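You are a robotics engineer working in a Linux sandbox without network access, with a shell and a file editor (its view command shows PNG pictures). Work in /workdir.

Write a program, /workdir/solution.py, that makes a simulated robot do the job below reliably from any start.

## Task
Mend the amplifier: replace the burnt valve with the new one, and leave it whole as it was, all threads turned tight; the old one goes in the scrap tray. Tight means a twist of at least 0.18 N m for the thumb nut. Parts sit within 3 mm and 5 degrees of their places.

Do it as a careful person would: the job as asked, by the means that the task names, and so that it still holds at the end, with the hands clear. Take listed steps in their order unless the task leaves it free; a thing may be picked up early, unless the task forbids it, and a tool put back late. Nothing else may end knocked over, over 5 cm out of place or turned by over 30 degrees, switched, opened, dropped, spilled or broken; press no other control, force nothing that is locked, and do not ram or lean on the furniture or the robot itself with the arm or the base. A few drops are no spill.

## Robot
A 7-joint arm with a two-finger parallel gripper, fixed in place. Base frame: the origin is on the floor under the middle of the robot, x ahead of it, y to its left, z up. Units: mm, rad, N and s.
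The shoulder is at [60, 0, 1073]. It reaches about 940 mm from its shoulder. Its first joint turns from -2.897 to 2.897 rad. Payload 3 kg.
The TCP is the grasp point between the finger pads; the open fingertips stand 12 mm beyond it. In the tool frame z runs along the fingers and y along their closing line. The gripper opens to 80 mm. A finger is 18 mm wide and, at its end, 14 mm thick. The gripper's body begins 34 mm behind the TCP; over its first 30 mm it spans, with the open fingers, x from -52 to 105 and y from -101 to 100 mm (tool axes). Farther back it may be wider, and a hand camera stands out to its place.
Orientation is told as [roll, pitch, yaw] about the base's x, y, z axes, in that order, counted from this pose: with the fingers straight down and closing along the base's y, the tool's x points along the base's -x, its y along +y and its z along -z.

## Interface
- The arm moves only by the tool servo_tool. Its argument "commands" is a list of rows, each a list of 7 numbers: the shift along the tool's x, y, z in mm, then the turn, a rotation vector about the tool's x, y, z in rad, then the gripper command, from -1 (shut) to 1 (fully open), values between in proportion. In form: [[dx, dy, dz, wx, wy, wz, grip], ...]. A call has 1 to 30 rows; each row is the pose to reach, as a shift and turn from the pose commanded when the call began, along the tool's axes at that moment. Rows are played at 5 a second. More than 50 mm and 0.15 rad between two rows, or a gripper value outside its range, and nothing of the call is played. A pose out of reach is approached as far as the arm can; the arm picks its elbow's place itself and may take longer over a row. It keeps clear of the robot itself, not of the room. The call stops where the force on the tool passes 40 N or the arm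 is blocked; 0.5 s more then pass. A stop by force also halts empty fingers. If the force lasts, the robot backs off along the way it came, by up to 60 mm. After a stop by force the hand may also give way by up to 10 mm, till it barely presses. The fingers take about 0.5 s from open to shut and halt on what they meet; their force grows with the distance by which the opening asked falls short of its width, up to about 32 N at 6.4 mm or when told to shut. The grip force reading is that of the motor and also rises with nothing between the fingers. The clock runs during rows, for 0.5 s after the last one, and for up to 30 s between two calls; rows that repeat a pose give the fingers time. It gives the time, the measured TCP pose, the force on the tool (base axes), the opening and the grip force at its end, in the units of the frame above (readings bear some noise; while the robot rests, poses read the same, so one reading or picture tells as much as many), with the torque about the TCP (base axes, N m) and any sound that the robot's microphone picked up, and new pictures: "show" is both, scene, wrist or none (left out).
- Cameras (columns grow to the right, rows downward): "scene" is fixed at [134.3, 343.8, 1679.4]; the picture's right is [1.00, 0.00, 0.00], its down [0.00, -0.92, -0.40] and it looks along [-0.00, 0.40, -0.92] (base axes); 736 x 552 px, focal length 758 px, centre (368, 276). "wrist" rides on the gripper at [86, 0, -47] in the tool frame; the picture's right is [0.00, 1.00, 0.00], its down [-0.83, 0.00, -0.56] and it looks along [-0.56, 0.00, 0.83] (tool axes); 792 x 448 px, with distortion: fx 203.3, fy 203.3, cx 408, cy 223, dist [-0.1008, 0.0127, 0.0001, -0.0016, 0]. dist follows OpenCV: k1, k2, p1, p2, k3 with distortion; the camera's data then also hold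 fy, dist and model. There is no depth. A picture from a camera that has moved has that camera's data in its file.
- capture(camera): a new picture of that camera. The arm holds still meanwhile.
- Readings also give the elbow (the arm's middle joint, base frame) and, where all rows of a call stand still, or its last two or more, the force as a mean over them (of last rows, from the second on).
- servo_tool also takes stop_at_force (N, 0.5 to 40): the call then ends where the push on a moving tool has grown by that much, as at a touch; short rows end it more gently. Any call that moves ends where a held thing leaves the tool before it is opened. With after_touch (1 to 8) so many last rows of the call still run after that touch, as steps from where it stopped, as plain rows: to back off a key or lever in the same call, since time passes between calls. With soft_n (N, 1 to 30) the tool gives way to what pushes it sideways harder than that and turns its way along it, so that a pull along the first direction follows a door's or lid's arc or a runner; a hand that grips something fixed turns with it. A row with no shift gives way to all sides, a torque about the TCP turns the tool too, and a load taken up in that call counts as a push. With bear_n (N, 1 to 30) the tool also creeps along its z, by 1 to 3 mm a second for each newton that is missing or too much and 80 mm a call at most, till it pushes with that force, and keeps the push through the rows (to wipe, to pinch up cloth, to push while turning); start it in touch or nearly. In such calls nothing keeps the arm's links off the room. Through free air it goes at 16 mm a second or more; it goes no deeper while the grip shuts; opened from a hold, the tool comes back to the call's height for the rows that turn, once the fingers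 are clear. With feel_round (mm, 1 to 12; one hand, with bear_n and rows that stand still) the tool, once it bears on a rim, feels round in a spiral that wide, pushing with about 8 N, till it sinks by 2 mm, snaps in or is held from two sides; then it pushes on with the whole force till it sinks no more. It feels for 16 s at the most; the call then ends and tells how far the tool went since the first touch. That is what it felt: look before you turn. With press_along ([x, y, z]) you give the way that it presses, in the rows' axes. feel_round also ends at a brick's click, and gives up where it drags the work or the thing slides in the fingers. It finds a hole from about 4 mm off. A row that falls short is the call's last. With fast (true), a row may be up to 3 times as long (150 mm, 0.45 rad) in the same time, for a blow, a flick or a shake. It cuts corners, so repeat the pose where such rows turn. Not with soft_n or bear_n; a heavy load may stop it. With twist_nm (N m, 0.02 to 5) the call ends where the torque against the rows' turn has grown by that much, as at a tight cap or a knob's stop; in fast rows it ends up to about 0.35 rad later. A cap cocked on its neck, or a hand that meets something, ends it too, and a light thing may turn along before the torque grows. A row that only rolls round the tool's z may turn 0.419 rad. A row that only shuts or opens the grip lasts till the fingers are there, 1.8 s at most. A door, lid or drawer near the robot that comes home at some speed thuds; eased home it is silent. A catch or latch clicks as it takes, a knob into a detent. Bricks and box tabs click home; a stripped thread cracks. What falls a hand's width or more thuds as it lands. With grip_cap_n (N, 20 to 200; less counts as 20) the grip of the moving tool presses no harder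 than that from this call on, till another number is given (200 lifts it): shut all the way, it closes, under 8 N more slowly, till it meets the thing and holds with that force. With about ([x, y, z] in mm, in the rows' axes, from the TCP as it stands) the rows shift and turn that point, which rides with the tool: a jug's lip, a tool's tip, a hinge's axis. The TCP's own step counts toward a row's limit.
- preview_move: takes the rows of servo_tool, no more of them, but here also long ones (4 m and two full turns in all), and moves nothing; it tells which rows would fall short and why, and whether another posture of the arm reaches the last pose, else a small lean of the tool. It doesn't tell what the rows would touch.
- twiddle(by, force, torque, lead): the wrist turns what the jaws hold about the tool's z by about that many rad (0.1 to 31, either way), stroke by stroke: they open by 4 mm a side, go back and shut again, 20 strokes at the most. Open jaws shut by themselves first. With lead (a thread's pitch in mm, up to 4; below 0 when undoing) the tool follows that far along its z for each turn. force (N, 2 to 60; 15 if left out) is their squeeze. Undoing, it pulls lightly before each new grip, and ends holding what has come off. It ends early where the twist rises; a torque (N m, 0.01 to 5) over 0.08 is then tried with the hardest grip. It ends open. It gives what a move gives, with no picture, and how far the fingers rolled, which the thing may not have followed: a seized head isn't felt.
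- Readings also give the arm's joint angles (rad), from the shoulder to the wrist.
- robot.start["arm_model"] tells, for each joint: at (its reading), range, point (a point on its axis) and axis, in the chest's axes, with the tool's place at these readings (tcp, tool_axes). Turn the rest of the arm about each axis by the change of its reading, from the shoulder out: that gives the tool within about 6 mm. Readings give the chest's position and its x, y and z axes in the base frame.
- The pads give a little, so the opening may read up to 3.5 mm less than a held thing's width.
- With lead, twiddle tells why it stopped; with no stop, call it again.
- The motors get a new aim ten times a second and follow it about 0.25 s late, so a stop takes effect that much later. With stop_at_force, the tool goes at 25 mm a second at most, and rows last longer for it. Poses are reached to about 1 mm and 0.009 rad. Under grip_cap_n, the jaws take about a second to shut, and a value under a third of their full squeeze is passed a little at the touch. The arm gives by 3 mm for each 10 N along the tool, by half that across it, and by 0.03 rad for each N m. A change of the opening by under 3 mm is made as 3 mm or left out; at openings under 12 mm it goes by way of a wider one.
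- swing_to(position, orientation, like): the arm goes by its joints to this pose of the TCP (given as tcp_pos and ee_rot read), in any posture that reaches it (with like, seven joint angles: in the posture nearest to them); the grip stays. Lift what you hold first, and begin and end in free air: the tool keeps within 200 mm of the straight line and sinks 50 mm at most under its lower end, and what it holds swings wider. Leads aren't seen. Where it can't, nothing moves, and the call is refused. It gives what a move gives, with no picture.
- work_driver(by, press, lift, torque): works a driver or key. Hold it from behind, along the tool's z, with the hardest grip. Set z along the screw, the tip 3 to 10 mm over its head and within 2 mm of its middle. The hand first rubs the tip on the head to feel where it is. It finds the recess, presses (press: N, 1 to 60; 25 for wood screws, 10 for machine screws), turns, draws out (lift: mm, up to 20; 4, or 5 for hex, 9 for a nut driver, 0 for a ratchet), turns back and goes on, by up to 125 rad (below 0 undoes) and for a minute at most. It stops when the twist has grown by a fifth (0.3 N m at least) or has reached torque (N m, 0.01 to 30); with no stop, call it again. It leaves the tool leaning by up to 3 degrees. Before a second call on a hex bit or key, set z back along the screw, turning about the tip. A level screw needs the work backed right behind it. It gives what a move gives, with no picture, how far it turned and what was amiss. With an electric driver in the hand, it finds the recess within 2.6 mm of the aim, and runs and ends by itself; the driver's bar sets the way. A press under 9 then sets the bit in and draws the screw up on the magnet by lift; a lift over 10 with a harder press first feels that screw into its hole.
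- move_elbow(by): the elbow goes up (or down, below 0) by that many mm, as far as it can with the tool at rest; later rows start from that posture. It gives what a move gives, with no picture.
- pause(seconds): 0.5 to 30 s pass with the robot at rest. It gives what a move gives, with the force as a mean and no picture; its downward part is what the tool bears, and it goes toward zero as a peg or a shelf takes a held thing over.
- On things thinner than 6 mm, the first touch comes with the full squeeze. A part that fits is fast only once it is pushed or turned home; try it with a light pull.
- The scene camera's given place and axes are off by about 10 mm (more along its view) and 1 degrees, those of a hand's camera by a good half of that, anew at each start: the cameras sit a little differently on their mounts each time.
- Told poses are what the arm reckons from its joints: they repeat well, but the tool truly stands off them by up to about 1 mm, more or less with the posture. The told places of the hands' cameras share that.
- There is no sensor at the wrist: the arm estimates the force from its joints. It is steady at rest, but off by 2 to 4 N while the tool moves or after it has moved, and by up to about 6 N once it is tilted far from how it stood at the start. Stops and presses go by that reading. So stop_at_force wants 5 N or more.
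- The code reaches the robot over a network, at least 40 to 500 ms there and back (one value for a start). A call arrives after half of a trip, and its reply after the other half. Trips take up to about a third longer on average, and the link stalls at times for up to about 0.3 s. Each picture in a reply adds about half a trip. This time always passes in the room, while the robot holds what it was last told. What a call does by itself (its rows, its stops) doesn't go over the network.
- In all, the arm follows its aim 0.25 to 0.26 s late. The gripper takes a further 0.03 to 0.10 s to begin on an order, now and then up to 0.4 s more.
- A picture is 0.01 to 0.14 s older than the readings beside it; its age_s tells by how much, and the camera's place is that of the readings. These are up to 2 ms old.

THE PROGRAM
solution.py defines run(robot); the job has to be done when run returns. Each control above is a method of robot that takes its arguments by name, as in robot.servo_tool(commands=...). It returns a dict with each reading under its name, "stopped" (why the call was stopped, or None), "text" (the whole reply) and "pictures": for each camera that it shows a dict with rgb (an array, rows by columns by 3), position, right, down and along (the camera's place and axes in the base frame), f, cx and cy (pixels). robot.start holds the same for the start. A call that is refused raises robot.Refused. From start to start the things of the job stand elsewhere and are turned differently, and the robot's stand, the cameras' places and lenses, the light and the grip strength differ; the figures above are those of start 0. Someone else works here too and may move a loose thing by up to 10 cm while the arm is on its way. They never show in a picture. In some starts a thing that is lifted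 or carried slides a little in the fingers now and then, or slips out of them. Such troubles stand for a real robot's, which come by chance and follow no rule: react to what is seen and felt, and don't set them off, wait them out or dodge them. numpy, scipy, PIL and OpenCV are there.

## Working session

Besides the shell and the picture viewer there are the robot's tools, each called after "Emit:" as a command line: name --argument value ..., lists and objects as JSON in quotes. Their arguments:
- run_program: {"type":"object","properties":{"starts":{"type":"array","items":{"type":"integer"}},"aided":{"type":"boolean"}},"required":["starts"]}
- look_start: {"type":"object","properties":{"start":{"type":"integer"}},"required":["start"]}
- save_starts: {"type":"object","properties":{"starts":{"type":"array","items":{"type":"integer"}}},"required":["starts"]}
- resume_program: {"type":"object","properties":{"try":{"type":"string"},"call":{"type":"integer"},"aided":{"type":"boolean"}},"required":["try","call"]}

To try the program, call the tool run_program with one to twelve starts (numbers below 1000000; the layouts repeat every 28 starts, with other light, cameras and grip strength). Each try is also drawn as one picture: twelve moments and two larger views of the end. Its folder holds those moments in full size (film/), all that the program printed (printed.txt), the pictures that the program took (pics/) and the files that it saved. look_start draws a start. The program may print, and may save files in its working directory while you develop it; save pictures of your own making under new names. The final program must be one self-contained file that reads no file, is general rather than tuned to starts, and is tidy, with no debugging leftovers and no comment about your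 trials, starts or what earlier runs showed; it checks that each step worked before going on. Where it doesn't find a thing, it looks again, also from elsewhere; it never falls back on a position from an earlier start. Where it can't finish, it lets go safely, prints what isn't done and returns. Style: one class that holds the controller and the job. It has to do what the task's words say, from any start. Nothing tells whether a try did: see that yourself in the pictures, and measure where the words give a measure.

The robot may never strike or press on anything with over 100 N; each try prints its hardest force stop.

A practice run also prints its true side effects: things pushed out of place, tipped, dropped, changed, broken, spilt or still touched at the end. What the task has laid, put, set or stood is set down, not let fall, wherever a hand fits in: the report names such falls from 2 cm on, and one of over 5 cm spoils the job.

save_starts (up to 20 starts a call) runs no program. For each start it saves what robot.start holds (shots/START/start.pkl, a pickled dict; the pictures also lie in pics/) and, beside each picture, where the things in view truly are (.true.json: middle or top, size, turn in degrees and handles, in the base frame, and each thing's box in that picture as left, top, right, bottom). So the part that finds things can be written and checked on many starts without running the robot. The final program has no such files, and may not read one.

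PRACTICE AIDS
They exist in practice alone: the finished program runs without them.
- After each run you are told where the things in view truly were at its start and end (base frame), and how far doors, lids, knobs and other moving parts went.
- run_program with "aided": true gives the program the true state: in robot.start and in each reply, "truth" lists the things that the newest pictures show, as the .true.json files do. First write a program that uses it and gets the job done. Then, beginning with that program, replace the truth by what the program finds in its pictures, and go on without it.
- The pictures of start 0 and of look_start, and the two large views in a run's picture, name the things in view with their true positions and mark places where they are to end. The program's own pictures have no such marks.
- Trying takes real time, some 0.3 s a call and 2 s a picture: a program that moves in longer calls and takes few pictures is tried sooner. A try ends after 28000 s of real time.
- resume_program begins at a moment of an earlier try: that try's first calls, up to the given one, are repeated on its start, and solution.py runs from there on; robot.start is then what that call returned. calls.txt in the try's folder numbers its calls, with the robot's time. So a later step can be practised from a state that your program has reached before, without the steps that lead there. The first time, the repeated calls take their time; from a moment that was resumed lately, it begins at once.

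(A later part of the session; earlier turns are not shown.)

```bash
cd /workdir && sed -n 520,1010p dev/p3.py
```

```text
    def measure_load(self):
        """Measures how the part sits between the fingers, searching more widely if it is not where it was."""
        def fit(guess, reaches):
            x, share = fit_outlines([view], lambda x, v: v.eye @ self.tool @ motion(x) @ guess, part.held_faces,
                                    [3, 1, 3, .01, .05, .02], reaches, part.core)
            return between_pads(motion(x) @ guess), share

        view, part = self.look(of_load=True), PARTS[self.held]
        pose, share = fit(self.in_hand, (10, 6, 3, 2, 2))
        if share < .55:
            trials = jiggles(self.tool @ turn(x=math.pi / 2), 1.5) @ self.load
            found = search_outlines([view], self.load, trials, part.held_faces, part.core)
            other, better = fit(inv(self.tool) @ found, (4, 3, 2))
            pose = other if better > share + .1 else pose
        self.in_hand = pose

    def descend_on(self, name, hold, opening, views=()):
        """Brings the open fingers round a thing, after a last look from just above it."""
        self.jaws(opening)
        self.travel(shift(z=45) @ self.where[name] @ hold)
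        self.confirm(name, views)
        goal = self.where[name] @ hold
        self.arrive(shift(z=32) @ goal, .5)
        if self.feel(goal, step=3) and self.tool[2, 3] > goal[2, 3] + 4:
            raise RuntimeError(f'something is in the way of the fingers at the {name}')
        self.arrive(shift(z=max(0, self.tool[2, 3] - goal[2, 3])) @ goal, .6)

    def lay_down(self, goal, opening, into=None):
        """Lowers the held part at a tool pose till it rests, lets go and rises."""
        self.travel(shift(z=45) @ goal, within=.8)
        if into:
            self.confirm(into)
        if self.feel(shift(z=12) @ goal, step=4):
            raise RuntimeError(f'something is in the way of the {self.held}')
        if not self.feel(shift(z=-12) @ goal, 7):
            raise RuntimeError(f'nothing bears the {self.held}')
        self.let_go(opening)
        self.rise(self.tool[2, 3] + 45)

    def work_room(self):
        """Points in the space that the hand and the arm need at the socket and at the tray."""
        return np.vstack([self.side.points, carry(self.where['tray'], TRAY_ROOM)])

    def park(self):
        """Sets the nut or the cage on a free part of the bench, as nearly upright as the hand can tilt it."""
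        part, opening = PARTS[self.held], PARTS[self.held].width + 20
        tilt = np.clip(upright_tilt(self.in_hand), *TILT_RANGE)
        body = carry(overhead(0, 0, 0, 0, tilt) @ self.in_hand, skin(part.blocks, 10))
        offset = (*-body.mean(0)[:2], -body[:, 2].min())
        holds = [overhead(*offset, 0, t) for t in (tilt, *(TILT_RANGE if tilt in TILT_RANGE else [0]))]
        points = np.vstack([body + offset] + [carry(hold, hand_points(opening)[::3]) for hold in holds])
        blocks, needed, options = self.obstacles(), self.work_room(), []
        wanted = carry(self.where['new valve'], VALVE_ROOM)
        for x, y, yaw in itertools.product(*(range(*span, 20) for span in FREE_BENCH), np.arange(4) * math.pi / 2):
            spot = shift(x, y) @ turn(z=yaw)
            there = placed(spot @ holds[0] @ self.in_hand, part.blocks)
            edge = on_bench(corners(there[0]))
            if edge < 0 or clearance(corners(there[0]), blocks) < 12:
                continue
            gap = min(clearance(carry(spot, points), blocks), clearance(needed, there))
            if gap > 8:
                score = 2 * min(gap, 25) + 2 * min(clearance(wanted, there), 15) + min(edge, 40) / 2
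                score += (x if part is NUT else -x) / 60 - norm(rotvec(spot @ holds[0] @ inv(self.tool)))
                options.append((score, [spot @ hold for hold in holds], spot @ holds[0]))
        goal = self.choose(options)
        if goal is None:
            raise RuntimeError(f'there is no room for the {self.held}')
        self.lay_down(goal, opening)

    def peck(self, goals, clear, depth):
        """Lowers the held part toward one tool pose after another, till it comes within a depth of one.
        Returns that pose, or None."""
        for goal in goals:
            self.arrive(shift(z=clear) @ goal, .35)
            self.feel(goal, 7)
            if self.tool[2, 3] < goal[2, 3] + depth:
                return goal
            self.rise(goal[2, 3] + clear + 3)
        return None

    # ---- The nut

    def over_stud(self, height):
        """The tool's pose over the stud, with the wrist in the middle of its range."""
        return overhead(*self.stud, height, self.outward(*self.stud) + .3)

    def twiddle(self, **options):
        """Turns the nut stroke by stroke. Returns why that stopped, and how far the fingers rolled."""
        self.reply = self.robot.twiddle(**options)
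        self.opening = 0. if self.reply['grip_width'] < 30 else 36.
        return self.reply['stopped'] or '', abs(self.reply['fingers rolled'])

    def nut_lifts(self):
        """Whether a light pull raises the nut. If so, the fingers keep it."""
        start = self.tool
        self.jaws(0)
        if self.reply['grip_width'] > 20 and not self.feel(shift(z=8) @ start, 7, 1) and self.reply['force'][2] > -5:
            return True
        self.jaws(36)
        self.arrive(start, .6)
        return False

    def unscrew_nut(self):
        self.descend_on('nut', inv(self.where['nut']) @ self.over_stud(CAGE_TOP + NUT_HOLD), 42)
        centres, risen = [], 0
        for _ in range(8):
            stop, rolled = self.twiddle(by=-10.5, force=20, lead=-THREAD_PITCH, **({'torque': .6} if risen < 1 else {}))
            if 'come off' in stop:
                break
            centres.append(self.tool[:2, 3])
            self.stud = np.mean(centres, 0)
            risen = min(THREAD_LENGTH, risen + rolled * THREAD_PITCH / math.tau)
            self.arrive(self.over_stud(CAGE_TOP + NUT_HOLD + risen), .6)
            if (stop or risen == THREAD_LENGTH) and self.nut_lifts():
                break
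        else:
            raise RuntimeError('the nut does not come off')
        self.note_held('nut', FINGERS_DOWN @ shift(z=-NUT_HOLD))
        self.rise(CAGE_TOP + 50)
        self.park()

    def nut_hold(self):
        """The hold on the loose nut from which the hand can set it most nearly upright, or None if there is no room."""
        nut, blocks, points, options = self.where['nut'], self.obstacles('nut'), hand_points(NUT.width + 20), []
        floor = carry(nut, np.vstack([KNURL, COLLAR]))[:, 2].min()
        yaws = math.atan2(nut[1, 2], nut[0, 2]) + np.radians(range(0, 360, 30 if abs(nut[2, 2]) > .99 else 180))
        for yaw, tilt in itertools.product(yaws, (*TILT_RANGE, -.25, 0, .3, .65)):
            goal = overhead(*middle('nut', nut)[:2], floor + NUT_HOLD, yaw, tilt)
            gap, needed = clearance(carry(goal, points), blocks), upright_tilt(inv(goal) @ nut)
            cost = 90 * abs(needed - np.clip(needed, *TILT_RANGE)) + 30 * (abs(needed) > .1)
            if gap > 1:
                options.append((min(gap, 20) - cost - norm(rotvec(inv(self.tool) @ goal)), [goal], inv(nut) @ goal))
        return self.choose(options)

    def take_nut(self):
        views, hold = self.locate('nut'), self.nut_hold()
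        if hold is None:
            raise RuntimeError('the fingers have no room round the nut')
        self.descend_on('nut', hold, NUT.width + 20, views)
        self.shut_on('nut')
        self.rise(self.tool[2, 3] + 30)

    def start_nut(self):
        """Lowers the held nut over the stud onto the start of its thread."""
        self.travel(self.over_stud(CAGE_TOP + 45))
        self.measure_load()
        if abs(upright_tilt(self.in_hand)) > .15:
            raise RuntimeError('the nut sits askew in the fingers')
        x, _, z = self.in_hand[:3, 3]
        rings = [(r * math.cos(a), r * math.sin(a)) for r in (1.3, 2.6) for a in np.arange(0, math.tau, 1.4 / r)]
        goals = [self.over_stud(CAGE_TOP) @ shift(dx - x, dy, -z) for dx, dy in [(0, 0)] + rings]
        if self.peck(goals, 17, THREAD_LENGTH + 3) is None:
            raise RuntimeError('the nut does not go over the stud')
        self.where['nut'], self.held = shift(*self.stud, CAGE_TOP), None
        self.mounted.add('nut')

    def stroke(self):
        """Turns the wrist clockwise in small steps. Returns the twist that it meets, smoothed."""
        twists = []
        for _ in range(20):
            self.nudge(yaw=-.04)
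            twists.append(self.reply['moment'][2])
        return np.convolve(twists[4:], np.ones(4) / 4, 'valid')

    def tighten_nut(self):
        """Turns the nut with the full grip. Returns whether it bore well over the twist that counts as tight."""
        start = self.over_stud(CAGE_TOP + NUT_HOLD) @ turn(z=-.4)
        self.jaws(40)
        self.arrive(start, .5)
        idle = self.stroke().mean()
        for _ in range(3):
            self.arrive(start, .5)
            self.jaws(0)
            twist = self.stroke().max() - idle
            self.jaws(40)
            if twist > TIGHT + .08:
                return True
        return False

    def fit_nut(self):
        self.start_nut()
        turned = 0.
        for _ in range(10):
            stop, rolled = self.twiddle(by=12.5, force=15, lead=THREAD_PITCH, torque=.22)
            turned += rolled
            if stop and self.tighten_nut():
                if turned < .6 * THREAD_ANGLE:
                    raise RuntimeError('the nut jams before it is down')
                self.fitted.add('nut')
                return self.rise(CRUISE)
            if turned > 2 * THREAD_ANGLE:
                break
            self.arrive(self.over_stud(CAGE_TOP + NUT_HOLD + 1), .6)
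        raise RuntimeError('the nut does not come tight')

    # ---- The cage

    def take_cage(self):
        mounted = 'cage' in self.mounted
        views = () if mounted else self.locate('cage')
        blocks, options = self.obstacles('cage'), []
        for yaw in (math.pi, 0):
            hold = overhead(0, 0, CAGE_HOLD, yaw)
            goal = self.where['cage'] @ hold
            gap = clearance(carry(goal, hand_points(74)), blocks)
            if gap > 0:
                cost = -yaw if mounted else norm(rotvec(inv(self.tool) @ goal))
                options.append((min(gap, 10) - cost, [goal, SEATS['cage'] @ hold], hold))
        hold = self.choose(options)
        if hold is None:
            raise RuntimeError('the fingers have no room round the cage')
        self.descend_on('cage', hold, 74, views)
        self.shut_on('cage')
        self.measure_load()
        x, y, z = self.load[:3, 3]
        self.home.setdefault('cage', shift(x, (y + self.stud[1]) / 2, z))
        self.move(shift(z=20) @ self.tool, 5)
        self.rise(self.tool[2, 3] + (115 if mounted else 10))

    def settle_cage(self, goal):
        """Wiggles the cage under a light push till it drops between its tabs. Returns whether it is down."""
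        for size in (.8, 1.4, 2., 2.8):
            if self.tool[2, 3] > goal[2, 3] + 1.5:
                self.move(shift(z=self.tool[2, 3] - goal[2, 3]) @ goal)
                self.play([(0, size * math.sin(k * math.tau / 6), 0, 0, 0, size * .012 * math.sin(k * math.tau / 30))
                           for k in range(1, 31)], bear_n=5)
        return self.tool[2, 3] <= goal[2, 3] + 1.5

    def fit_cage(self):
        self.measure_load()
        self.travel(shift(z=135) @ self.home['cage'] @ inv(self.in_hand))
        self.measure_load()
        goal = self.home['cage'] @ inv(self.in_hand)
        self.arrive(shift(z=115) @ goal, .5)
        if self.feel(shift(z=20) @ goal, step=4):
            raise RuntimeError('the cage does not go over the valves')
        goal = self.peck([shift(dx, 0, -4) @ goal for dx in (0, 1.5, -1.5, 3, -3)], 22, 11)
        if goal is None or not self.settle_cage(shift(z=4) @ goal):
            raise RuntimeError('the cage does not sit down')
        self.let_go(74)
        self.mounted.add('cage')
        self.fitted.add('cage')
        self.rise(CAGE_TOP + 50)

    def cage_in_way(self):
        """Whether the cage stands where the hand or the arm has yet to work on the valves."""
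        return 'new valve' not in self.fitted and clearance(self.work_room(), self.blocks_of('cage')) < 2

    # ---- The valves

    def pull_valve(self):
        name, = self.mounted
        self.survey()
        if self.cage_in_way():
            return
        self.jaws(34)
        self.travel(self.side.seat @ VALVE_HOLD @ shift(z=-55), self.side.joints)
        view = self.look()
        self.where[name], share = self.refine(name, self.side.seat, [view], (5, 3, 2))
        if share < .3 or name == 'burnt valve' and brownness(view, self.where[name]) < 1.15:
            raise RuntimeError(f'the {name} does not show in its socket')
        goal = self.where[name] @ VALVE_HOLD
        self.arrive(goal @ shift(z=-30), .5)
        self.feel(goal, step=3)
        self.arrive(goal, .5)
        self.shut_on(name)
        self.measure_load()
        seat = self.home.setdefault('valve', shift(*(self.load - self.side.seat)[:3, 3]) @ self.side.seat)
        self.move(shift(z=25) @ self.tool, 2)
        self.rise(self.tool[2, 3] + 80)
        if self.load[2, 3] < seat[2, 3] + 20:
            raise RuntimeError(f'the {name} does not come out')

    def in_tray(self):
        x, y, _ = middle('burnt valve', inv(self.where['tray']) @ self.where['burnt valve'])
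        return abs(x) < 60 and abs(y) < 45

    def scrap_valve(self):
        """Lays the held valve in the tray."""
        self.locate('tray')
        self.measure_load()
        blocks, walls, options = self.obstacles(), self.blocks_of('tray')[1:], []
        hand, valve = hand_points(42), skin(VALVE.blocks, 8)
        yaws = np.radians([0, 25, 155, 180, 205, 335])
        for x, y, yaw, dip in itertools.product((-15, -5, 5, 15), (-12, 0, 12), yaws, (0, .07)):
            pose = self.where['tray'] @ lying(x, y, 4, yaw) @ shift(z=11) @ turn(y=-dip) @ shift(z=-11)
            goal = pose @ inv(self.in_hand)
            gap = min(clearance(carry(shift(z=2) @ goal, hand), blocks) + 3, clearance(carry(pose, valve), walls))
            if gap - 10 * dip > 2:
                options.append((gap - 10 * dip, [goal], goal))
        goal = self.choose(options)
        if goal is None:
            return self.lay_valve()
        self.lay_down(goal, 42, 'tray')
        self.confirm('tray')
        self.scrapped = self.in_tray()

    def valve_hold(self, name, holds, least):
        """The best of (hold, cost) pairs for a lying valve that scores at least so much, and its opening; or None."""
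        blocks, options = self.obstacles(name), []
        for opening in (36, 44):
            points = hand_points(opening)
            for hold, cost in holds:
                goal = self.where[name] @ hold
                gap = min(clearance(carry(goal, points), blocks), opening / 2 - 14)
                if gap > least:
                    options.append((gap - cost, [goal], (hold, opening)))
        return self.choose(options)

    def take_valve(self):
        """Takes a lying valve near its dome, with the camera on the dome's side, as the socket needs it.
        Where there is no room for that, it makes room."""
        name = 'new valve' if self.scrapped else 'burnt valve'
        views = self.locate(name)
        self.note_things(views)
        self.scrapped = self.scrapped or self.in_tray()
        if name == 'burnt valve' and self.scrapped or self.cage_in_way():
            return None
        for holds, least, finish in ((READY_HOLDS, 2.5, self.lift_valve), (LIFTING_HOLDS, 1.5, self.lay_valve),
                                     (CROWN_HOLDS, 1, self.slide_valve)):
            choice = self.valve_hold(name, holds, least)
            if choice:
                self.descend_on(name, *choice, views)
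                self.shut_on(name)
                return finish()
            if holds is LIFTING_HOLDS and clearance(carry(self.where[name], VALVE_ROOM), self.blocks_of('cage')) < 5:
                return self.take_cage()
        raise RuntimeError(f'the fingers have no room round the {name}')

    def lift_valve(self):
        self.rise(self.tool[2, 3] + 30)
        self.measure_load()

    def lay_valve(self):
        """Lays the held valve on a free part of the bench."""
        blocks, valve, options = self.obstacles(), skin(VALVE.blocks, 10), []
        holds = [inv(self.in_hand), VALVE_HOLD]
        hands = np.vstack([carry(hold, hand_points(44)[::3]) for hold in holds])
        for x, y, yaw in itertools.product(*(range(*span, 15) for span in FREE_BENCH), np.radians(range(0, 360, 45))):
            pose = lying(x, y, 0, yaw)
            if on_bench(carry(pose, valve)) > 10 and clearance(carry(pose, valve), blocks) > 22:
                gap = min(clearance(carry(pose, hands), blocks), 12)
                cost = norm((pose - self.load)[:3, 3]) / 30 + norm(rotvec(inv(self.load) @ pose))
                if gap > 4:
                    options.append((gap - cost, [pose @ hold for hold in holds], pose @ holds[0]))
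        goal = self.choose(options)
        if goal is None:
            raise RuntimeError(f'there is no room for the {self.held}')
        self.rise(self.tool[2, 3] + 20)
        self.lay_down(goal, 44)

    def slide_valve(self):
        """Slides the held valve over the bench to where the fingers can get round it."""
        blocks, options = self.obstacles(), []
        valve = carry(self.load, skin(VALVE.blocks, 6))
        points = np.vstack([valve, carry(self.tool, hand_points(28))])
        least = min(clearance(points, blocks) - .5, 2)
        hands = [carry(self.load @ valve_grip(at, flip=flip), hand_points(44)) for at in (40, 65) for flip in (0, 1)]
        for angle in np.radians(range(0, 360, 15)):
            for length in (3, *range(10, 130, 10)):
                way = np.array([math.cos(angle), math.sin(angle), 0]) * length
                if clearance(points + way, blocks) < least or on_bench(valve + way) < min(on_bench(valve) - 1, 10):
                    break
                gap, goal = max(clearance(hand + way, blocks) for hand in hands), shift(*way) @ self.tool
                options.append((min(gap, 9) - length / 30, [goal], goal))
        goal = self.choose(options)
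        if goal is not None:
            self.feel(goal, 20, 3)
        self.let_go(36)
        self.rise(self.tool[2, 3] + 45)

    def valve_suits_socket(self):
        """Whether the valve is so held that the hand has room at the socket."""
        goal = self.home['valve'] @ inv(self.in_hand)
        return goal[2, 0] > .9 and clearance(carry(goal, hand_points(28)), self.obstacles()) > -2

    def push_valve(self):
        """Pushes down in small steps till the valve snaps home. Returns whether it did."""
        lowest = self.tool[2, 3] - 12
        for _ in range(25):
            if self.snapped or self.reply['force'][2] > 30 or self.tool[2, 3] < lowest:
                break
            self.nudge(z=-1.2)
        return self.snapped

    def fit_valve(self):
        """Plugs the held valve in. If the grip can't drive it home, the fingertips press on its dome."""
        seat, self.snapped = self.home['valve'], False
        self.travel(shift(z=75) @ seat @ inv(self.in_hand), self.side.joints)
        self.measure_load()
        if not self.valve_suits_socket():
            raise RuntimeError('the valve has shifted too far in the fingers')
        offsets = [(0, 0), (2, 0), (-2, 0), (0, 2), (0, -2), (4, 0), (-4, 0), (2, 2), (2, -2), (-2, 2), (-2, -2)]
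        if self.peck([seat @ shift(dx, dy) @ inv(self.in_hand) for dx, dy in offsets], 17, 8) is None:
            raise RuntimeError('the valve does not go into the socket')
        self.push_valve()
        self.let_go(34)
        self.mounted.add('new valve')
        self.where['new valve'] = seat
        self.move(self.tool @ shift(z=-55), 10)
        if not self.snapped:
            dome = overhead(*seat[:2, 3], seat[2, 3] + 103, self.outward(*seat[:2, 3]))
            self.jaws(0)
            self.travel(shift(z=35) @ dome, within=.5)
            self.feel(dome, 7)
            self.push_valve()
            self.rise(dome[2, 3] + 35)
        if not self.snapped:
            raise RuntimeError('the valve does not snap home')
        self.fitted.add('new valve')

    # ---- The job

    def put_down(self):
        return self.lay_valve() if PARTS[self.held] is VALVE else self.park()

    def next_step(self):
        """The step that the state of things calls for; None once the job is done."""
        if self.side is None:
            return self.find_amplifier
        nut_astray = 'nut' in self.where and 'nut' not in self.mounted and self.where['nut'][2, 3] > DECK - 10
        if self.held == 'burnt valve':
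            return self.scrap_valve
        if self.held == 'new valve':
            return self.fit_valve if self.valve_suits_socket() else self.put_down
        if self.held == 'cage':
            return self.fit_cage if 'new valve' in self.fitted and not nut_astray else self.put_down
        if self.held == 'nut':
            return self.fit_nut if 'cage' in self.fitted and abs(upright_tilt(self.in_hand)) < .1 else self.put_down
        if self.lost:
            return self.search
        to_take_off = self.mounted - self.fitted
        if 'nut' in to_take_off:
            return self.unscrew_nut
        if nut_astray:
            return self.take_cage if 'cage' in self.mounted and self.nut_hold() is None else self.take_nut
        if 'cage' in to_take_off or self.cage_in_way():
            return self.take_cage
        if to_take_off:
            return self.pull_valve
        steps = {'new valve': self.take_valve, 'cage': self.take_cage, 'nut': self.take_nut}
        return next((step for name, step in steps.items() if name not in self.fitted), None)

    def get_clear(self):
        if not self.held and self.reply['grip_width'] > 15:
            self.jaws(min(80, max(self.opening, self.reply['grip_width'] + 8)))
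        if self.side:
            self.move(self.raised(self.tool, min(self.tool[2, 3] + 110, CRUISE)), 10)
        self.check_grip()

    def recover(self):
        """Gets the hand clear and looks round again. A part that gave trouble is put down, to be taken afresh."""
        self.get_clear()
        if not self.side or 'nut' in self.mounted and not self.stud.any():
            return self.find_amplifier()
        self.survey()
        if self.held and self.held != 'burnt valve':
            self.put_down()

    def attempt(self, step):
        """Takes a step. Returns whether it worked."""
        try:
            step()
            return True
        except (RuntimeError, ValueError, self.robot.Refused) as trouble:
            print(f'Trouble: {trouble}.')
            return False

    def mend(self):
        troubles = 0
        for _ in range(70):
            step = self.next_step()
            if step is None:
                return
            if not self.attempt(step):
                troubles += 1
                if troubles > 12:
                    break
                self.attempt(self.recover)
        if self.held:
            self.attempt(self.put_down)
        self.attempt(self.get_clear)
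        undone = [f'the {name} is not fitted' for name in ('new valve', 'cage', 'nut') if name not in self.fitted]
        print('Not done:', ', '.join(['the burnt valve is not in the tray'] * (not self.scrapped) + undone))


def run(robot):
    Mender(robot).mend()
```

```bash
cd /workdir && cat dev/p1.py; cat dev/wrap.py; cat dev/build.sh
```

```text
"""Replaces the amplifier's burnt valve.

Units are mm, rad and N. Poses are 4 x 4 matrices. Once the amplifier is found, all work is done in
its frame: the origin is on the bench under the stud, x to the right, y to the back and z up.
"""
import itertools
import math
from types import SimpleNamespace

import cv2
import numpy as np
from numpy.linalg import inv, norm
from scipy.ndimage import uniform_filter1d
from scipy.spatial.transform import Rotation

DARK, YELLOW, RED, WOOD, BEIGE = (-1 / 3, -1 / 3, -1 / 3), (.5, .5, -1), (1, -.5, -.5), (1, 0, -1), (.5, .5, -.7)


def shift(x=0., y=0., z=0.):
    pose = np.eye(4)
    pose[:3, 3] = x, y, z
    return pose


def turn(x=0., y=0., z=0.):
    pose = np.eye(4)
    pose[:3, :3] = cv2.Rodrigues(np.array([x, y, z], float))[0]
    return pose


def motion(six):
    return shift(*six[:3]) @ turn(*six[3:6])


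def rotvec(pose):
    return Rotation.from_matrix(pose[:3, :3]).as_rotvec()


def carry(pose, points):
    return np.asarray(points, float) @ pose[:3, :3].T + pose[:3, 3]


def block(x, y, z, pose=np.eye(4)):
    """A box with the given extents along the axes of a pose."""
    low, high = np.sort(np.array([x, y, z], float)).T
    return SimpleNamespace(pose=pose @ shift(*(low + high) / 2), half=(high - low) / 2)


def placed(pose, blocks):
    return [SimpleNamespace(pose=pose @ b.pose, half=b.half) for b in blocks]


def corners(box):
    return carry(box.pose, box.half * list(itertools.product((-1, 1), repeat=3)))


def lathe(*profile):
    """The vertices of a round solid, from (radius, height) pairs."""
    angle = np.linspace(0, 2 * math.pi, 48, endpoint=False)
    return np.vstack([np.c_[r * np.cos(angle), r * np.sin(angle), np.full(48, z)] for r, z in profile])


def hidden(points, blocks, margin):
    """Which points, given in a camera's frame, lie behind one of the boxes."""
    covered = np.zeros(len(points), bool)
    for box in blocks:
        back = inv(box.pose)
        eye = back[:3, 3]
        ray = carry(back, points) - eye + 1e-9
        near, far = (-box.half - margin - eye) / ray, (box.half + margin - eye) / ray
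        enter, leave = np.minimum(near, far).max(1), np.maximum(near, far).min(1)
        covered |= (enter < leave) & (leave > 0) & (enter < 1 - 4 * (margin + 1) / norm(ray, axis=1))
    return covered


def project(view, points):
    """The pixels of points given in the camera's frame."""
    k1, k2, p1, p2, k3 = view.dist
    x, y = (points[:, :2] / np.maximum(points[:, 2:], 1)).T
    r = x * x + y * y
    gain = 1 + r * (k1 + r * (k2 + r * k3))
    bent = np.c_[x * gain + 2 * p1 * x * y + p2 * (r + 2 * x * x), y * gain + p1 * (r + 2 * y * y) + 2 * p2 * x * y]
    return bent * view.focal + view.centre


def in_frame(view, pixels):
    return ((pixels > 2) & (pixels < np.array(view.rgb.shape[1::-1]) - 3)).all(-1)


def colours(view, pixels):
    """The colours at an array (rows, columns, 2) of pixel positions."""
    return cv2.remap(view.rgb, pixels.astype(np.float32), None, cv2.INTER_LINEAR, borderMode=cv2.BORDER_REPLICATE)


def outline(view, pose, solid, blockers):
    """Points along the silhouette of a convex solid, their pixels, outward normals and whether they are in sight."""
    seen = carry(pose, solid)
    flat = seen[:, :2] / np.maximum(seen[:, 2:], 1) * view.focal
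    ring = cv2.convexHull(flat.astype(np.float32), returnPoints=False).ravel()
    ring = np.r_[ring, ring[0]]
    run = np.r_[0, np.cumsum(norm(np.diff(project(view, seen[ring]).clip(-500, 1500), axis=0), axis=1))]
    stations = np.linspace(0, run[-1], int(np.clip(run[-1] / 2, 12, 300)), endpoint=False)
    points, ahead = (np.stack([np.interp(stations + step, run, axis) for axis in solid[ring].T], 1) for step in (0, .3))
    seen = carry(pose, points)
    pixels = project(view, seen)
    tangent = project(view, carry(pose, ahead)) - pixels
    free = in_frame(view, pixels) & (seen[:, 2] > 5) & ~hidden(seen, view.hand, 3)
    free &= ~hidden(seen, placed(pose, blockers), 1)
    return points, pixels, tangent[:, ::-1] * [1, -1] / (norm(tangent, axis=1, keepdims=True) + 1e-9), free


def find_edges(view, pixels, normals, tint, reach):
    """How far along each normal the nearest strong edge lies, and its contrast.

    The tint weighs red, green and blue so that the inside scores higher than the outside;
    without one, any change of colour counts.
    """
    steps = np.arange(-reach - 1.5, reach + 1.6, .5)
    profile = colours(view, pixels[:, None] + normals[:, None] * steps[:, None])
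    profile = uniform_filter1d(profile, 3, axis=0, mode='wrap')
    drop = profile[:, :-4] + profile[:, 1:-3] - profile[:, 3:-1] - profile[:, 4:]
    response = norm(drop, axis=2) / 3.5 if tint is None else drop @ np.array(tint) / 2
    level = uniform_filter1d(profile.max(2), 5, axis=1)[:, 2:-2] + 20 if tint == DARK else 1
    steps = steps[2:-2]
    peak = (response[:, 1:-1] >= response[:, :-2]) & (response[:, 1:-1] >= response[:, 2:])
    score = peak * np.sqrt((response / level)[:, 1:-1].clip(0)) * np.exp(-.5 * (steps[1:-1] / reach) ** 2)
    rows, best = np.arange(len(pixels)), score.argmax(1) + 1
    before, top, after = (response[rows, best + k] for k in (-1, 0, 1))
    offset = steps[best] + .25 * np.clip((after - before) / (2 * top - before - after + 1e-6), -1, 1)
    return offset, top * (score.max(1) > 0)


def fit_outlines(views, pose_in, faces, spread, reaches, blockers=()):
    """Adjusts parameters till a model's outlines lie on the edges in the views.

    pose_in(x, view) is the model's pose in the view's camera frame, faces are (solid, tint) pairs,
    spread is how far each parameter is expected from 0 and reaches are the search ranges in pixels.
    Returns the parameters and the share of the visible outline that lies on an edge.
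    """
    spread = np.array(spread, float)
    x = np.zeros(len(spread))
    for reach in reaches:
        marks = []
        for view in views:
            pose = pose_in(x, view)
            for solid, tint in faces:
                points, pixels, normals, free = outline(view, pose, solid, blockers)
                offset, contrast = find_edges(view, pixels, normals, tint, reach)
                goal = (pixels * normals).sum(1) + offset
                marks.append((view, points[free], normals[free], goal[free], ((contrast[free] - 3) / 12).clip(0, 1)))
        weight = np.concatenate([mark[4] for mark in marks])
        if weight.sum() < 8:
            return x, 0.

        def misses(trial):
            poses = {id(view): pose_in(trial, view) for view in views}
            return np.concatenate([(project(view, carry(poses[id(view)], points)) * normals).sum(1) - goal
                                   for view, points, normals, goal, _ in marks])

        for _ in range(4):
            miss = misses(x)
            slope = np.stack([(misses(x + step) - miss) * 100 for step in np.diag(spread) / 100], 1)
            trust = weight / (1 + (miss / (reach / 4)) ** 2)
            x = x - spread * np.linalg.solve((slope.T * trust) @ slope + np.eye(len(x)),
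                                             slope.T @ (trust * miss) + x / spread)
    return x, float(np.mean((abs(miss) < 1) & (weight > .2)))


def search_outlines(views, pose, trials, faces, blockers=()):
    """Of many trial poses near a model's pose, the one whose outlines run best along edges in the views."""
    support = np.zeros(len(trials))
    for view, (solid, tint) in itertools.product(views, faces):
        points, _, normals, free = outline(view, view.eye @ pose, solid, blockers)
        if free.sum() > 3:
            some = np.flatnonzero(free)[::math.ceil(free.sum() / 40)]
            seen = (view.eye @ trials @ np.c_[points[some], np.ones(len(some))].T)[:, :3].transpose(0, 2, 1)
            pixels = project(view, seen.reshape(-1, 3)).reshape(len(trials), -1, 2)
            across = normals[some] * max(1.3, 1.2 * view.focal[0] / norm(seen.mean((0, 1))))
            drop = np.log((colours(view, pixels - across) + 15) / (colours(view, pixels + across) + 15))
            support += np.tanh((norm(drop, axis=2) / 1.7 if tint is None else drop @ np.array(tint)) / .3).mean(1)
    return trials[support.argmax()]


def jiggles(pivot, step=2., turn_step=.05):
    """A grid of small motions in the x-y plane of a pose, turning about its origin."""
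    shifts = np.array([shift(x * step, y * step) for x in range(-5, 6) for y in range(-5, 6)])
    turns = np.array([turn(z=k * turn_step) for k in range(-7, 8)])
    return pivot @ (shifts[:, None] @ turns).reshape(-1, 4, 4) @ inv(pivot)


def ground_plan(view, height, area, cell):
    """The picture laid on a level plane, the plane's points, and which of them the camera sees."""
    x, y = np.meshgrid(np.arange(*area[0], cell), np.arange(*area[1], cell))
    points = np.stack([x, y, np.full(x.shape, height)], -1)
    seen = carry(view.eye, points.reshape(-1, 3))
    pixels = project(view, seen)
    valid = in_frame(view, pixels) & (seen[:, 2] > 5) & ~hidden(seen, view.hand, 3)
    return colours(view, pixels.reshape(*x.shape, 2)), points, valid.reshape(x.shape)


def shade(rgb, tint):
    """One value per pixel: the darkness, or how strongly the tint's colour shows."""
    if tint == DARK:
        return -np.log(2 * rgb.max(-1) - rgb.min(-1) + 20)
    if tint == RED:
        return (rgb[..., 0] - 1.9 * rgb[..., 1]).clip(0) / (rgb.max(-1) + 25)
    return (np.minimum(rgb[..., 0], 1.3 * rgb[..., 1]) - 1.15 * rgb[..., 2]).clip(0) / (rgb.max(-1) + 25)


def slopes(image):
    return np.nan_to_num(np.stack(np.gradient(image), -1))


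def match_plan(image, valid, patches, yaws, cell, noise):
    """Scores a pattern of (x range, y range, value) patches at every cell of a plan, by its values and
    by the direction of its edges. Returns the best score and its yaw for each cell."""
    def correlate(a, b):
        return cv2.filter2D(a.astype(np.float32), -1, b.astype(np.float32), borderType=cv2.BORDER_CONSTANT)

    size = int(max(math.hypot(max(map(abs, x)), max(map(abs, y))) for x, y, _ in patches) / cell) + 1
    grid = np.mgrid[-size:size + 1, -size:size + 1] * cell
    edges = slopes(np.where(valid, image, np.nan))
    edges /= norm(edges, axis=2, keepdims=True) + noise / 3
    image = (image - np.median(image[valid])).clip(-noise) * valid
    scores = []
    for yaw in yaws:
        u, v = grid[1] * math.cos(yaw) + grid[0] * math.sin(yaw), grid[0] * math.cos(yaw) - grid[1] * math.sin(yaw)
        pattern = np.full(u.shape, np.nan)
        for (x0, x1), (y0, y1), value in patches:
            pattern[(u >= x0) & (u <= x1) & (v >= y0) & (v <= y1)] = value
        share, rim = np.isfinite(pattern) / np.isfinite(pattern).sum(), slopes(pattern)
        rim /= norm(rim, axis=2, keepdims=True) + .05
        pattern = np.nan_to_num((pattern - np.nanmean(pattern)) / np.nanstd(pattern))
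        variance = correlate(image ** 2, share) - correlate(image, share) ** 2
        values = correlate(image, share * pattern) / np.sqrt(variance.clip(0) + noise ** 2)
        directions = sum(correlate(edges[..., k], rim[..., k]) for k in (0, 1)) / norm(rim, axis=2).sum()
        scores.append(np.sqrt(values.clip(0) * directions.clip(0)) * valid)
    return np.max(scores, 0), np.asarray(yaws)[np.argmax(scores, 0)]


def peaks(score, count, least):
    """The cells of the highest separate maxima."""
    rows, columns = np.nonzero((score >= cv2.dilate(score, np.ones((15, 15), np.uint8))) & (score > least))
    return [(rows[k], columns[k]) for k in np.argsort(-score[rows, columns])[:count]]


def likeness(view, pose, solids, tint):
    """How well a model, painted as (convex solid, value) pairs in their order, matches a tint round it in a view."""
    hulls = [cv2.convexHull(project(view, carry(view.eye @ pose, solid)).astype(np.float32)) for solid, _ in solids]
    corner = np.vstack(hulls).min(0)[0].round() - 6
    columns, rows = (np.vstack(hulls).max(0)[0] - corner + 6).astype(int).clip(max=200)
    painted = np.zeros((rows, columns), np.uint8)
    for hull, (_, value) in zip(hulls, solids):
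        cv2.fillConvexPoly(painted, ((hull - corner) * 16).astype(np.int32), 255 * value, cv2.LINE_AA, 4)
    seen = shade(colours(view, np.stack(np.meshgrid(range(columns), range(rows)), -1) + corner), tint)
    seen = seen.clip(max=np.median(seen[painted > 200]) * .8)
    return np.mean((seen - seen.mean()) * (painted - painted.mean())) / (seen.std() * painted.std() + 1e-6)


# ======== practice-only logging ========
import pickle as _pk, traceback as _tb, time as _time
_Base = Mender
import builtins as _bi
def print(*a):
    _bi.print(*a); t = ' '.join(map(str, a))
    if any(k in t for k in ('Trouble', 'FAILED', 'thud', 'Not done')) and 'SUMMARY' not in t: _ST.notes.append(f'{_ST.calls}:' + t.strip()[-110:])
_fit = fit_outlines
_ST = SimpleNamespace(n=0, calls=0, tag='', truth={}, fits=[], save=True, touched=set(), snaps={}, notes=[], holding=lambda: None)
def _draw(view, pose, faces, blockers):
    ps = []
    for s, t in faces:
        P, px, n, f = outline(view, pose, s, blockers); ps.append(px[f])
    a = np.vstack(ps + [project(view, pose[None, :3, 3]).clip(5, 440)]); x0, y0 = np.maximum(a.min(0) - 25, 0).astype(int); x1, y1 = (a.max(0) + 25).astype(int)
    im = (255 * (view.rgb[y0:y1, x0:x1, ::-1] / 255) ** .7).astype(np.uint8); sc = 320 / max(im.shape[:2])
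    im = cv2.resize(im, None, fx=sc, fy=sc, interpolation=cv2.INTER_CUBIC)
    for p in a: cv2.circle(im, tuple(np.round((p - [x0, y0] + .5) * sc - .5).astype(int).tolist()), 1, (0, 255, 0), -1)
    out = np.zeros((322, 322, 3), np.uint8); out[:im.shape[0], :im.shape[1]] = im; return out
def fit_outlines(views, pose_in, faces, spread, reaches, blockers=()):
    x, share = _fit(views, pose_in, faces, spread, reaches, blockers)
    _ST.last = (views[-1], pose_in(x, views[-1]), faces, blockers, share) if views else None
    return x, share
class _Rob:
    def __init__(s, robot): s.r = robot; s.start = robot.start; s.Refused = robot.Refused; s.seen(robot.start)
    def seen(s, r):
        for t in r.get('truth') or []:
            o = _ST.truth.get(t['name']); c = lambda t: np.array(t.get('centre', t.get('top')))
            if o and t['name'] != 'machine head' and norm(c(o) - c(t)) > 2.5 and t['name'] not in _ST.touched: print('   MOVED', t['name'], o['call'], c(o), '->', _ST.calls, c(t), t.get('yaw'), t.get('tilt'))
            if t['name'] != _ST.holding(): _ST.touched.discard(t['name'])
            _ST.truth[t['name']] = dict(t, call=_ST.calls)
        if _ST.holding(): _ST.touched.add(_ST.holding())
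    def __getattr__(s, name):
        def f(**kw):
            try: r = getattr(s.r, name)(**kw)
            except s.Refused as e: _ST.calls += 1; print('   refused', name, e); raise
            _ST.calls += 1; s.seen(r)
            extra = [l for l in r.get('text', '').split('\n') if 'heard' in l]
            st = r.get('stopped')
            if extra or (st and 'as much as was asked' not in st): print('   !', _ST.calls, name, st, extra, r.get('tcp_pos'), r.get('grip_width'))
            return r
        return f
_TN = {'nut': ('thumb nut', 8), 'cage': ('valve cage', 46), 'tray': ('scrap', 4), 'holder': ('valve holder', 9), 'new valve': ('new valve', 45.5), 'burnt valve': ('burnt valve', 45.5)}
def _f(a, n=1): return str(np.round(np.array(a, float), n).tolist()).replace(' ', '')
class Mender(_Base):
    def __init__(s, robot):
        super().__init__(_Rob(robot)); _ST.holding = lambda: s.held and _TN[s.held][0]; s.tiles = []; s.pics = []
    def note_held(s, name, p):
        super().note_held(name, p); _ST.touched.add(_TN[name][0])
    def err(s, name, pose):
        t = _ST.truth.get(_TN[name][0])
        if not t or t['call'] < _ST.calls - 1: return ''
        return f"err {_f(carry(pose, [0, 0, _TN[name][1]]) - carry(inv(s.frame), t.get('centre', t.get('top'))))} tilt {t.get('tilt')} vs {math.degrees(math.acos(min(1, pose[2, 2]))):.1f}"
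    def tile(s, tag):
        if _ST.last:
            im = _draw(*_ST.last[:4]); cv2.putText(im, f'{_ST.calls} {tag} {_ST.last[4]:.2f}', (3, 14), 0, .45, (0, 0, 255), 1); s.tiles.append(im)
    def look(s, *a, **k):
        v = super().look(*a, **k)
        s.pics.append(dict(call=_ST.calls, stack=[f.name for f in _tb.extract_stack()[-14:-1] if f.name != 'w'], view={**vars(v), 'rgb': v.rgb.astype(np.uint8)}, tool=s.tool, frame=s.frame, mount=s.mount, held=s.held, in_hand=s.in_hand, where=dict(s.where), width=s.reply['grip_width'], truth={k: t for k, t in _ST.truth.items() if t['call'] == _ST.calls}))
        return v
    def finish(s):
        _pk.dump(s.pics, open('pics.pkl', 'wb')); _pk.dump(_ST.snaps, open('snaps.pkl', 'wb'))
        if s.tiles:
            t = s.tiles + [np.zeros_like(s.tiles[0])] * (-len(s.tiles) % 6); cv2.imwrite('fits.png', np.vstack([np.hstack(t[i:i + 6]) for i in range(0, len(t), 6)]))
def _wrap(name, after=None):
    base = getattr(_Base, name, None)
    if base is None: return
    def w(s, *a, **k):
        if after is None: print(f"{_ST.calls} t{s.reply['time']:.0f} > {name} {[x for x in a if isinstance(x, str)]}")
        if after is None: _ST.snaps[_ST.calls] = _pk.dumps({k: v for k, v in vars(s).items() if k not in ('robot', 'tiles', 'pics', 'reply')})
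        before = s.in_hand
        if name in ('twiddle', 'nut_lifts'): _ST.touched.add('thumb nut')
        try: r = base(s, *a, **k)
        except RuntimeError:
            if name == 'confirm': s.tile('FAILED ' + a[0])
            raise
        if after: print('  ', _ST.calls, name, after(s, a, r, before))
        return r
    setattr(Mender, name, w)
for _n in 'find_amplifier plan_side unscrew_nut park take_cage locate search pull_valve scrap_valve take_valve shift_valve slide_valve lay_valve fit_valve take_nut fit_cage survey fit_nut tighten_nut recover'.split(): _wrap(_n)
def _ml(s, a, r, before):
    s.tile(s.held); d = s.in_hand @ inv(before)
    return f"{s.held} share {_ST.last[4]:.2f} moved {_f(d[:3, 3])} {_f(np.degrees(rotvec(d)))} w {s.reply['grip_width']} {s.err(s.held, s.load)}"
_wrap('measure_load', _ml)
def _do(s, a, r, b):
    s.tile('descend ' + a[0]); return f"{a[0]} share {_ST.last[4]:.2f} {s.err(a[0], s.where[a[0]])}"
_wrap('confirm', _do)
_wrap('spot', lambda s, a, r, b: f"{a[0]} {None if r is None else _f(r[:3, 3]) + ' ' + s.err(a[0], r)}")
_wrap('feel', lambda s, a, r, b: f"{r} at {_f(s.tool[:3, 3])} goal {_f(a[0][:3, 3])} F {s.reply['force']}")
_wrap('twiddle', lambda s, a, r, b: f"{_f(s.tool[:3, 3])} {r} w {s.reply['grip_width']}")
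_wrap('stroke', lambda s, a, r, b: f"mean {r.mean():.3f} max {r.max():.3f}")
_wrap('calibrate', lambda s, a, r, b: f"{r} share {_ST.last and _ST.last[4]:.2f} {s.err('cage', shift(z=DECK)) if 'valve cage' in _ST.truth else ''} mount {_f(s.mount[:3, 3])}")
_wrap('nut_lifts', lambda s, a, r, b: f"{r} {s.reply['force']}")
_wrap('settle_cage', lambda s, a, r, b: f"{r} {_f(s.tool[:3, 3])} goal {_f(a[0][:3, 3])}")
_wrap('push_valve', lambda s, a, r, b: f"{r} {_f(s.tool[:3, 3])} F {s.reply['force']}")
_wrap('let_go', lambda s, a, r, b: f"tool {_f(s.tool[:3, 3])}")
def run(robot):
    m = Mender(robot); t0 = _time.process_time()
    try: m.mend()
    except Exception: print('FAILED', _tb.format_exc())
    print('END calls', _ST.calls, 'time', m.reply['time'], 'cpu', round(_time.process_time() - t0), 'side', m.side and round(math.degrees(rotvec(m.side.seat)[2]) - 180), m.side and _f(m.side.joints, 2))
    m.finish(); print(' ' * 3000 + '\nSUMMARY', _ST.notes, 'fitted', sorted(m.fitted), m.scrapped)
#!/bin/bash
cd /workdir; cat dev/p1.py dev/p2.py dev/p3.py > dev/sol.py
if [ "$1" = final ]; then cp dev/sol.py solution.py; else cat dev/sol.py dev/wrap.py $1 > solution.py; fi
python -c "import solution" && wc -l dev/sol.py
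```

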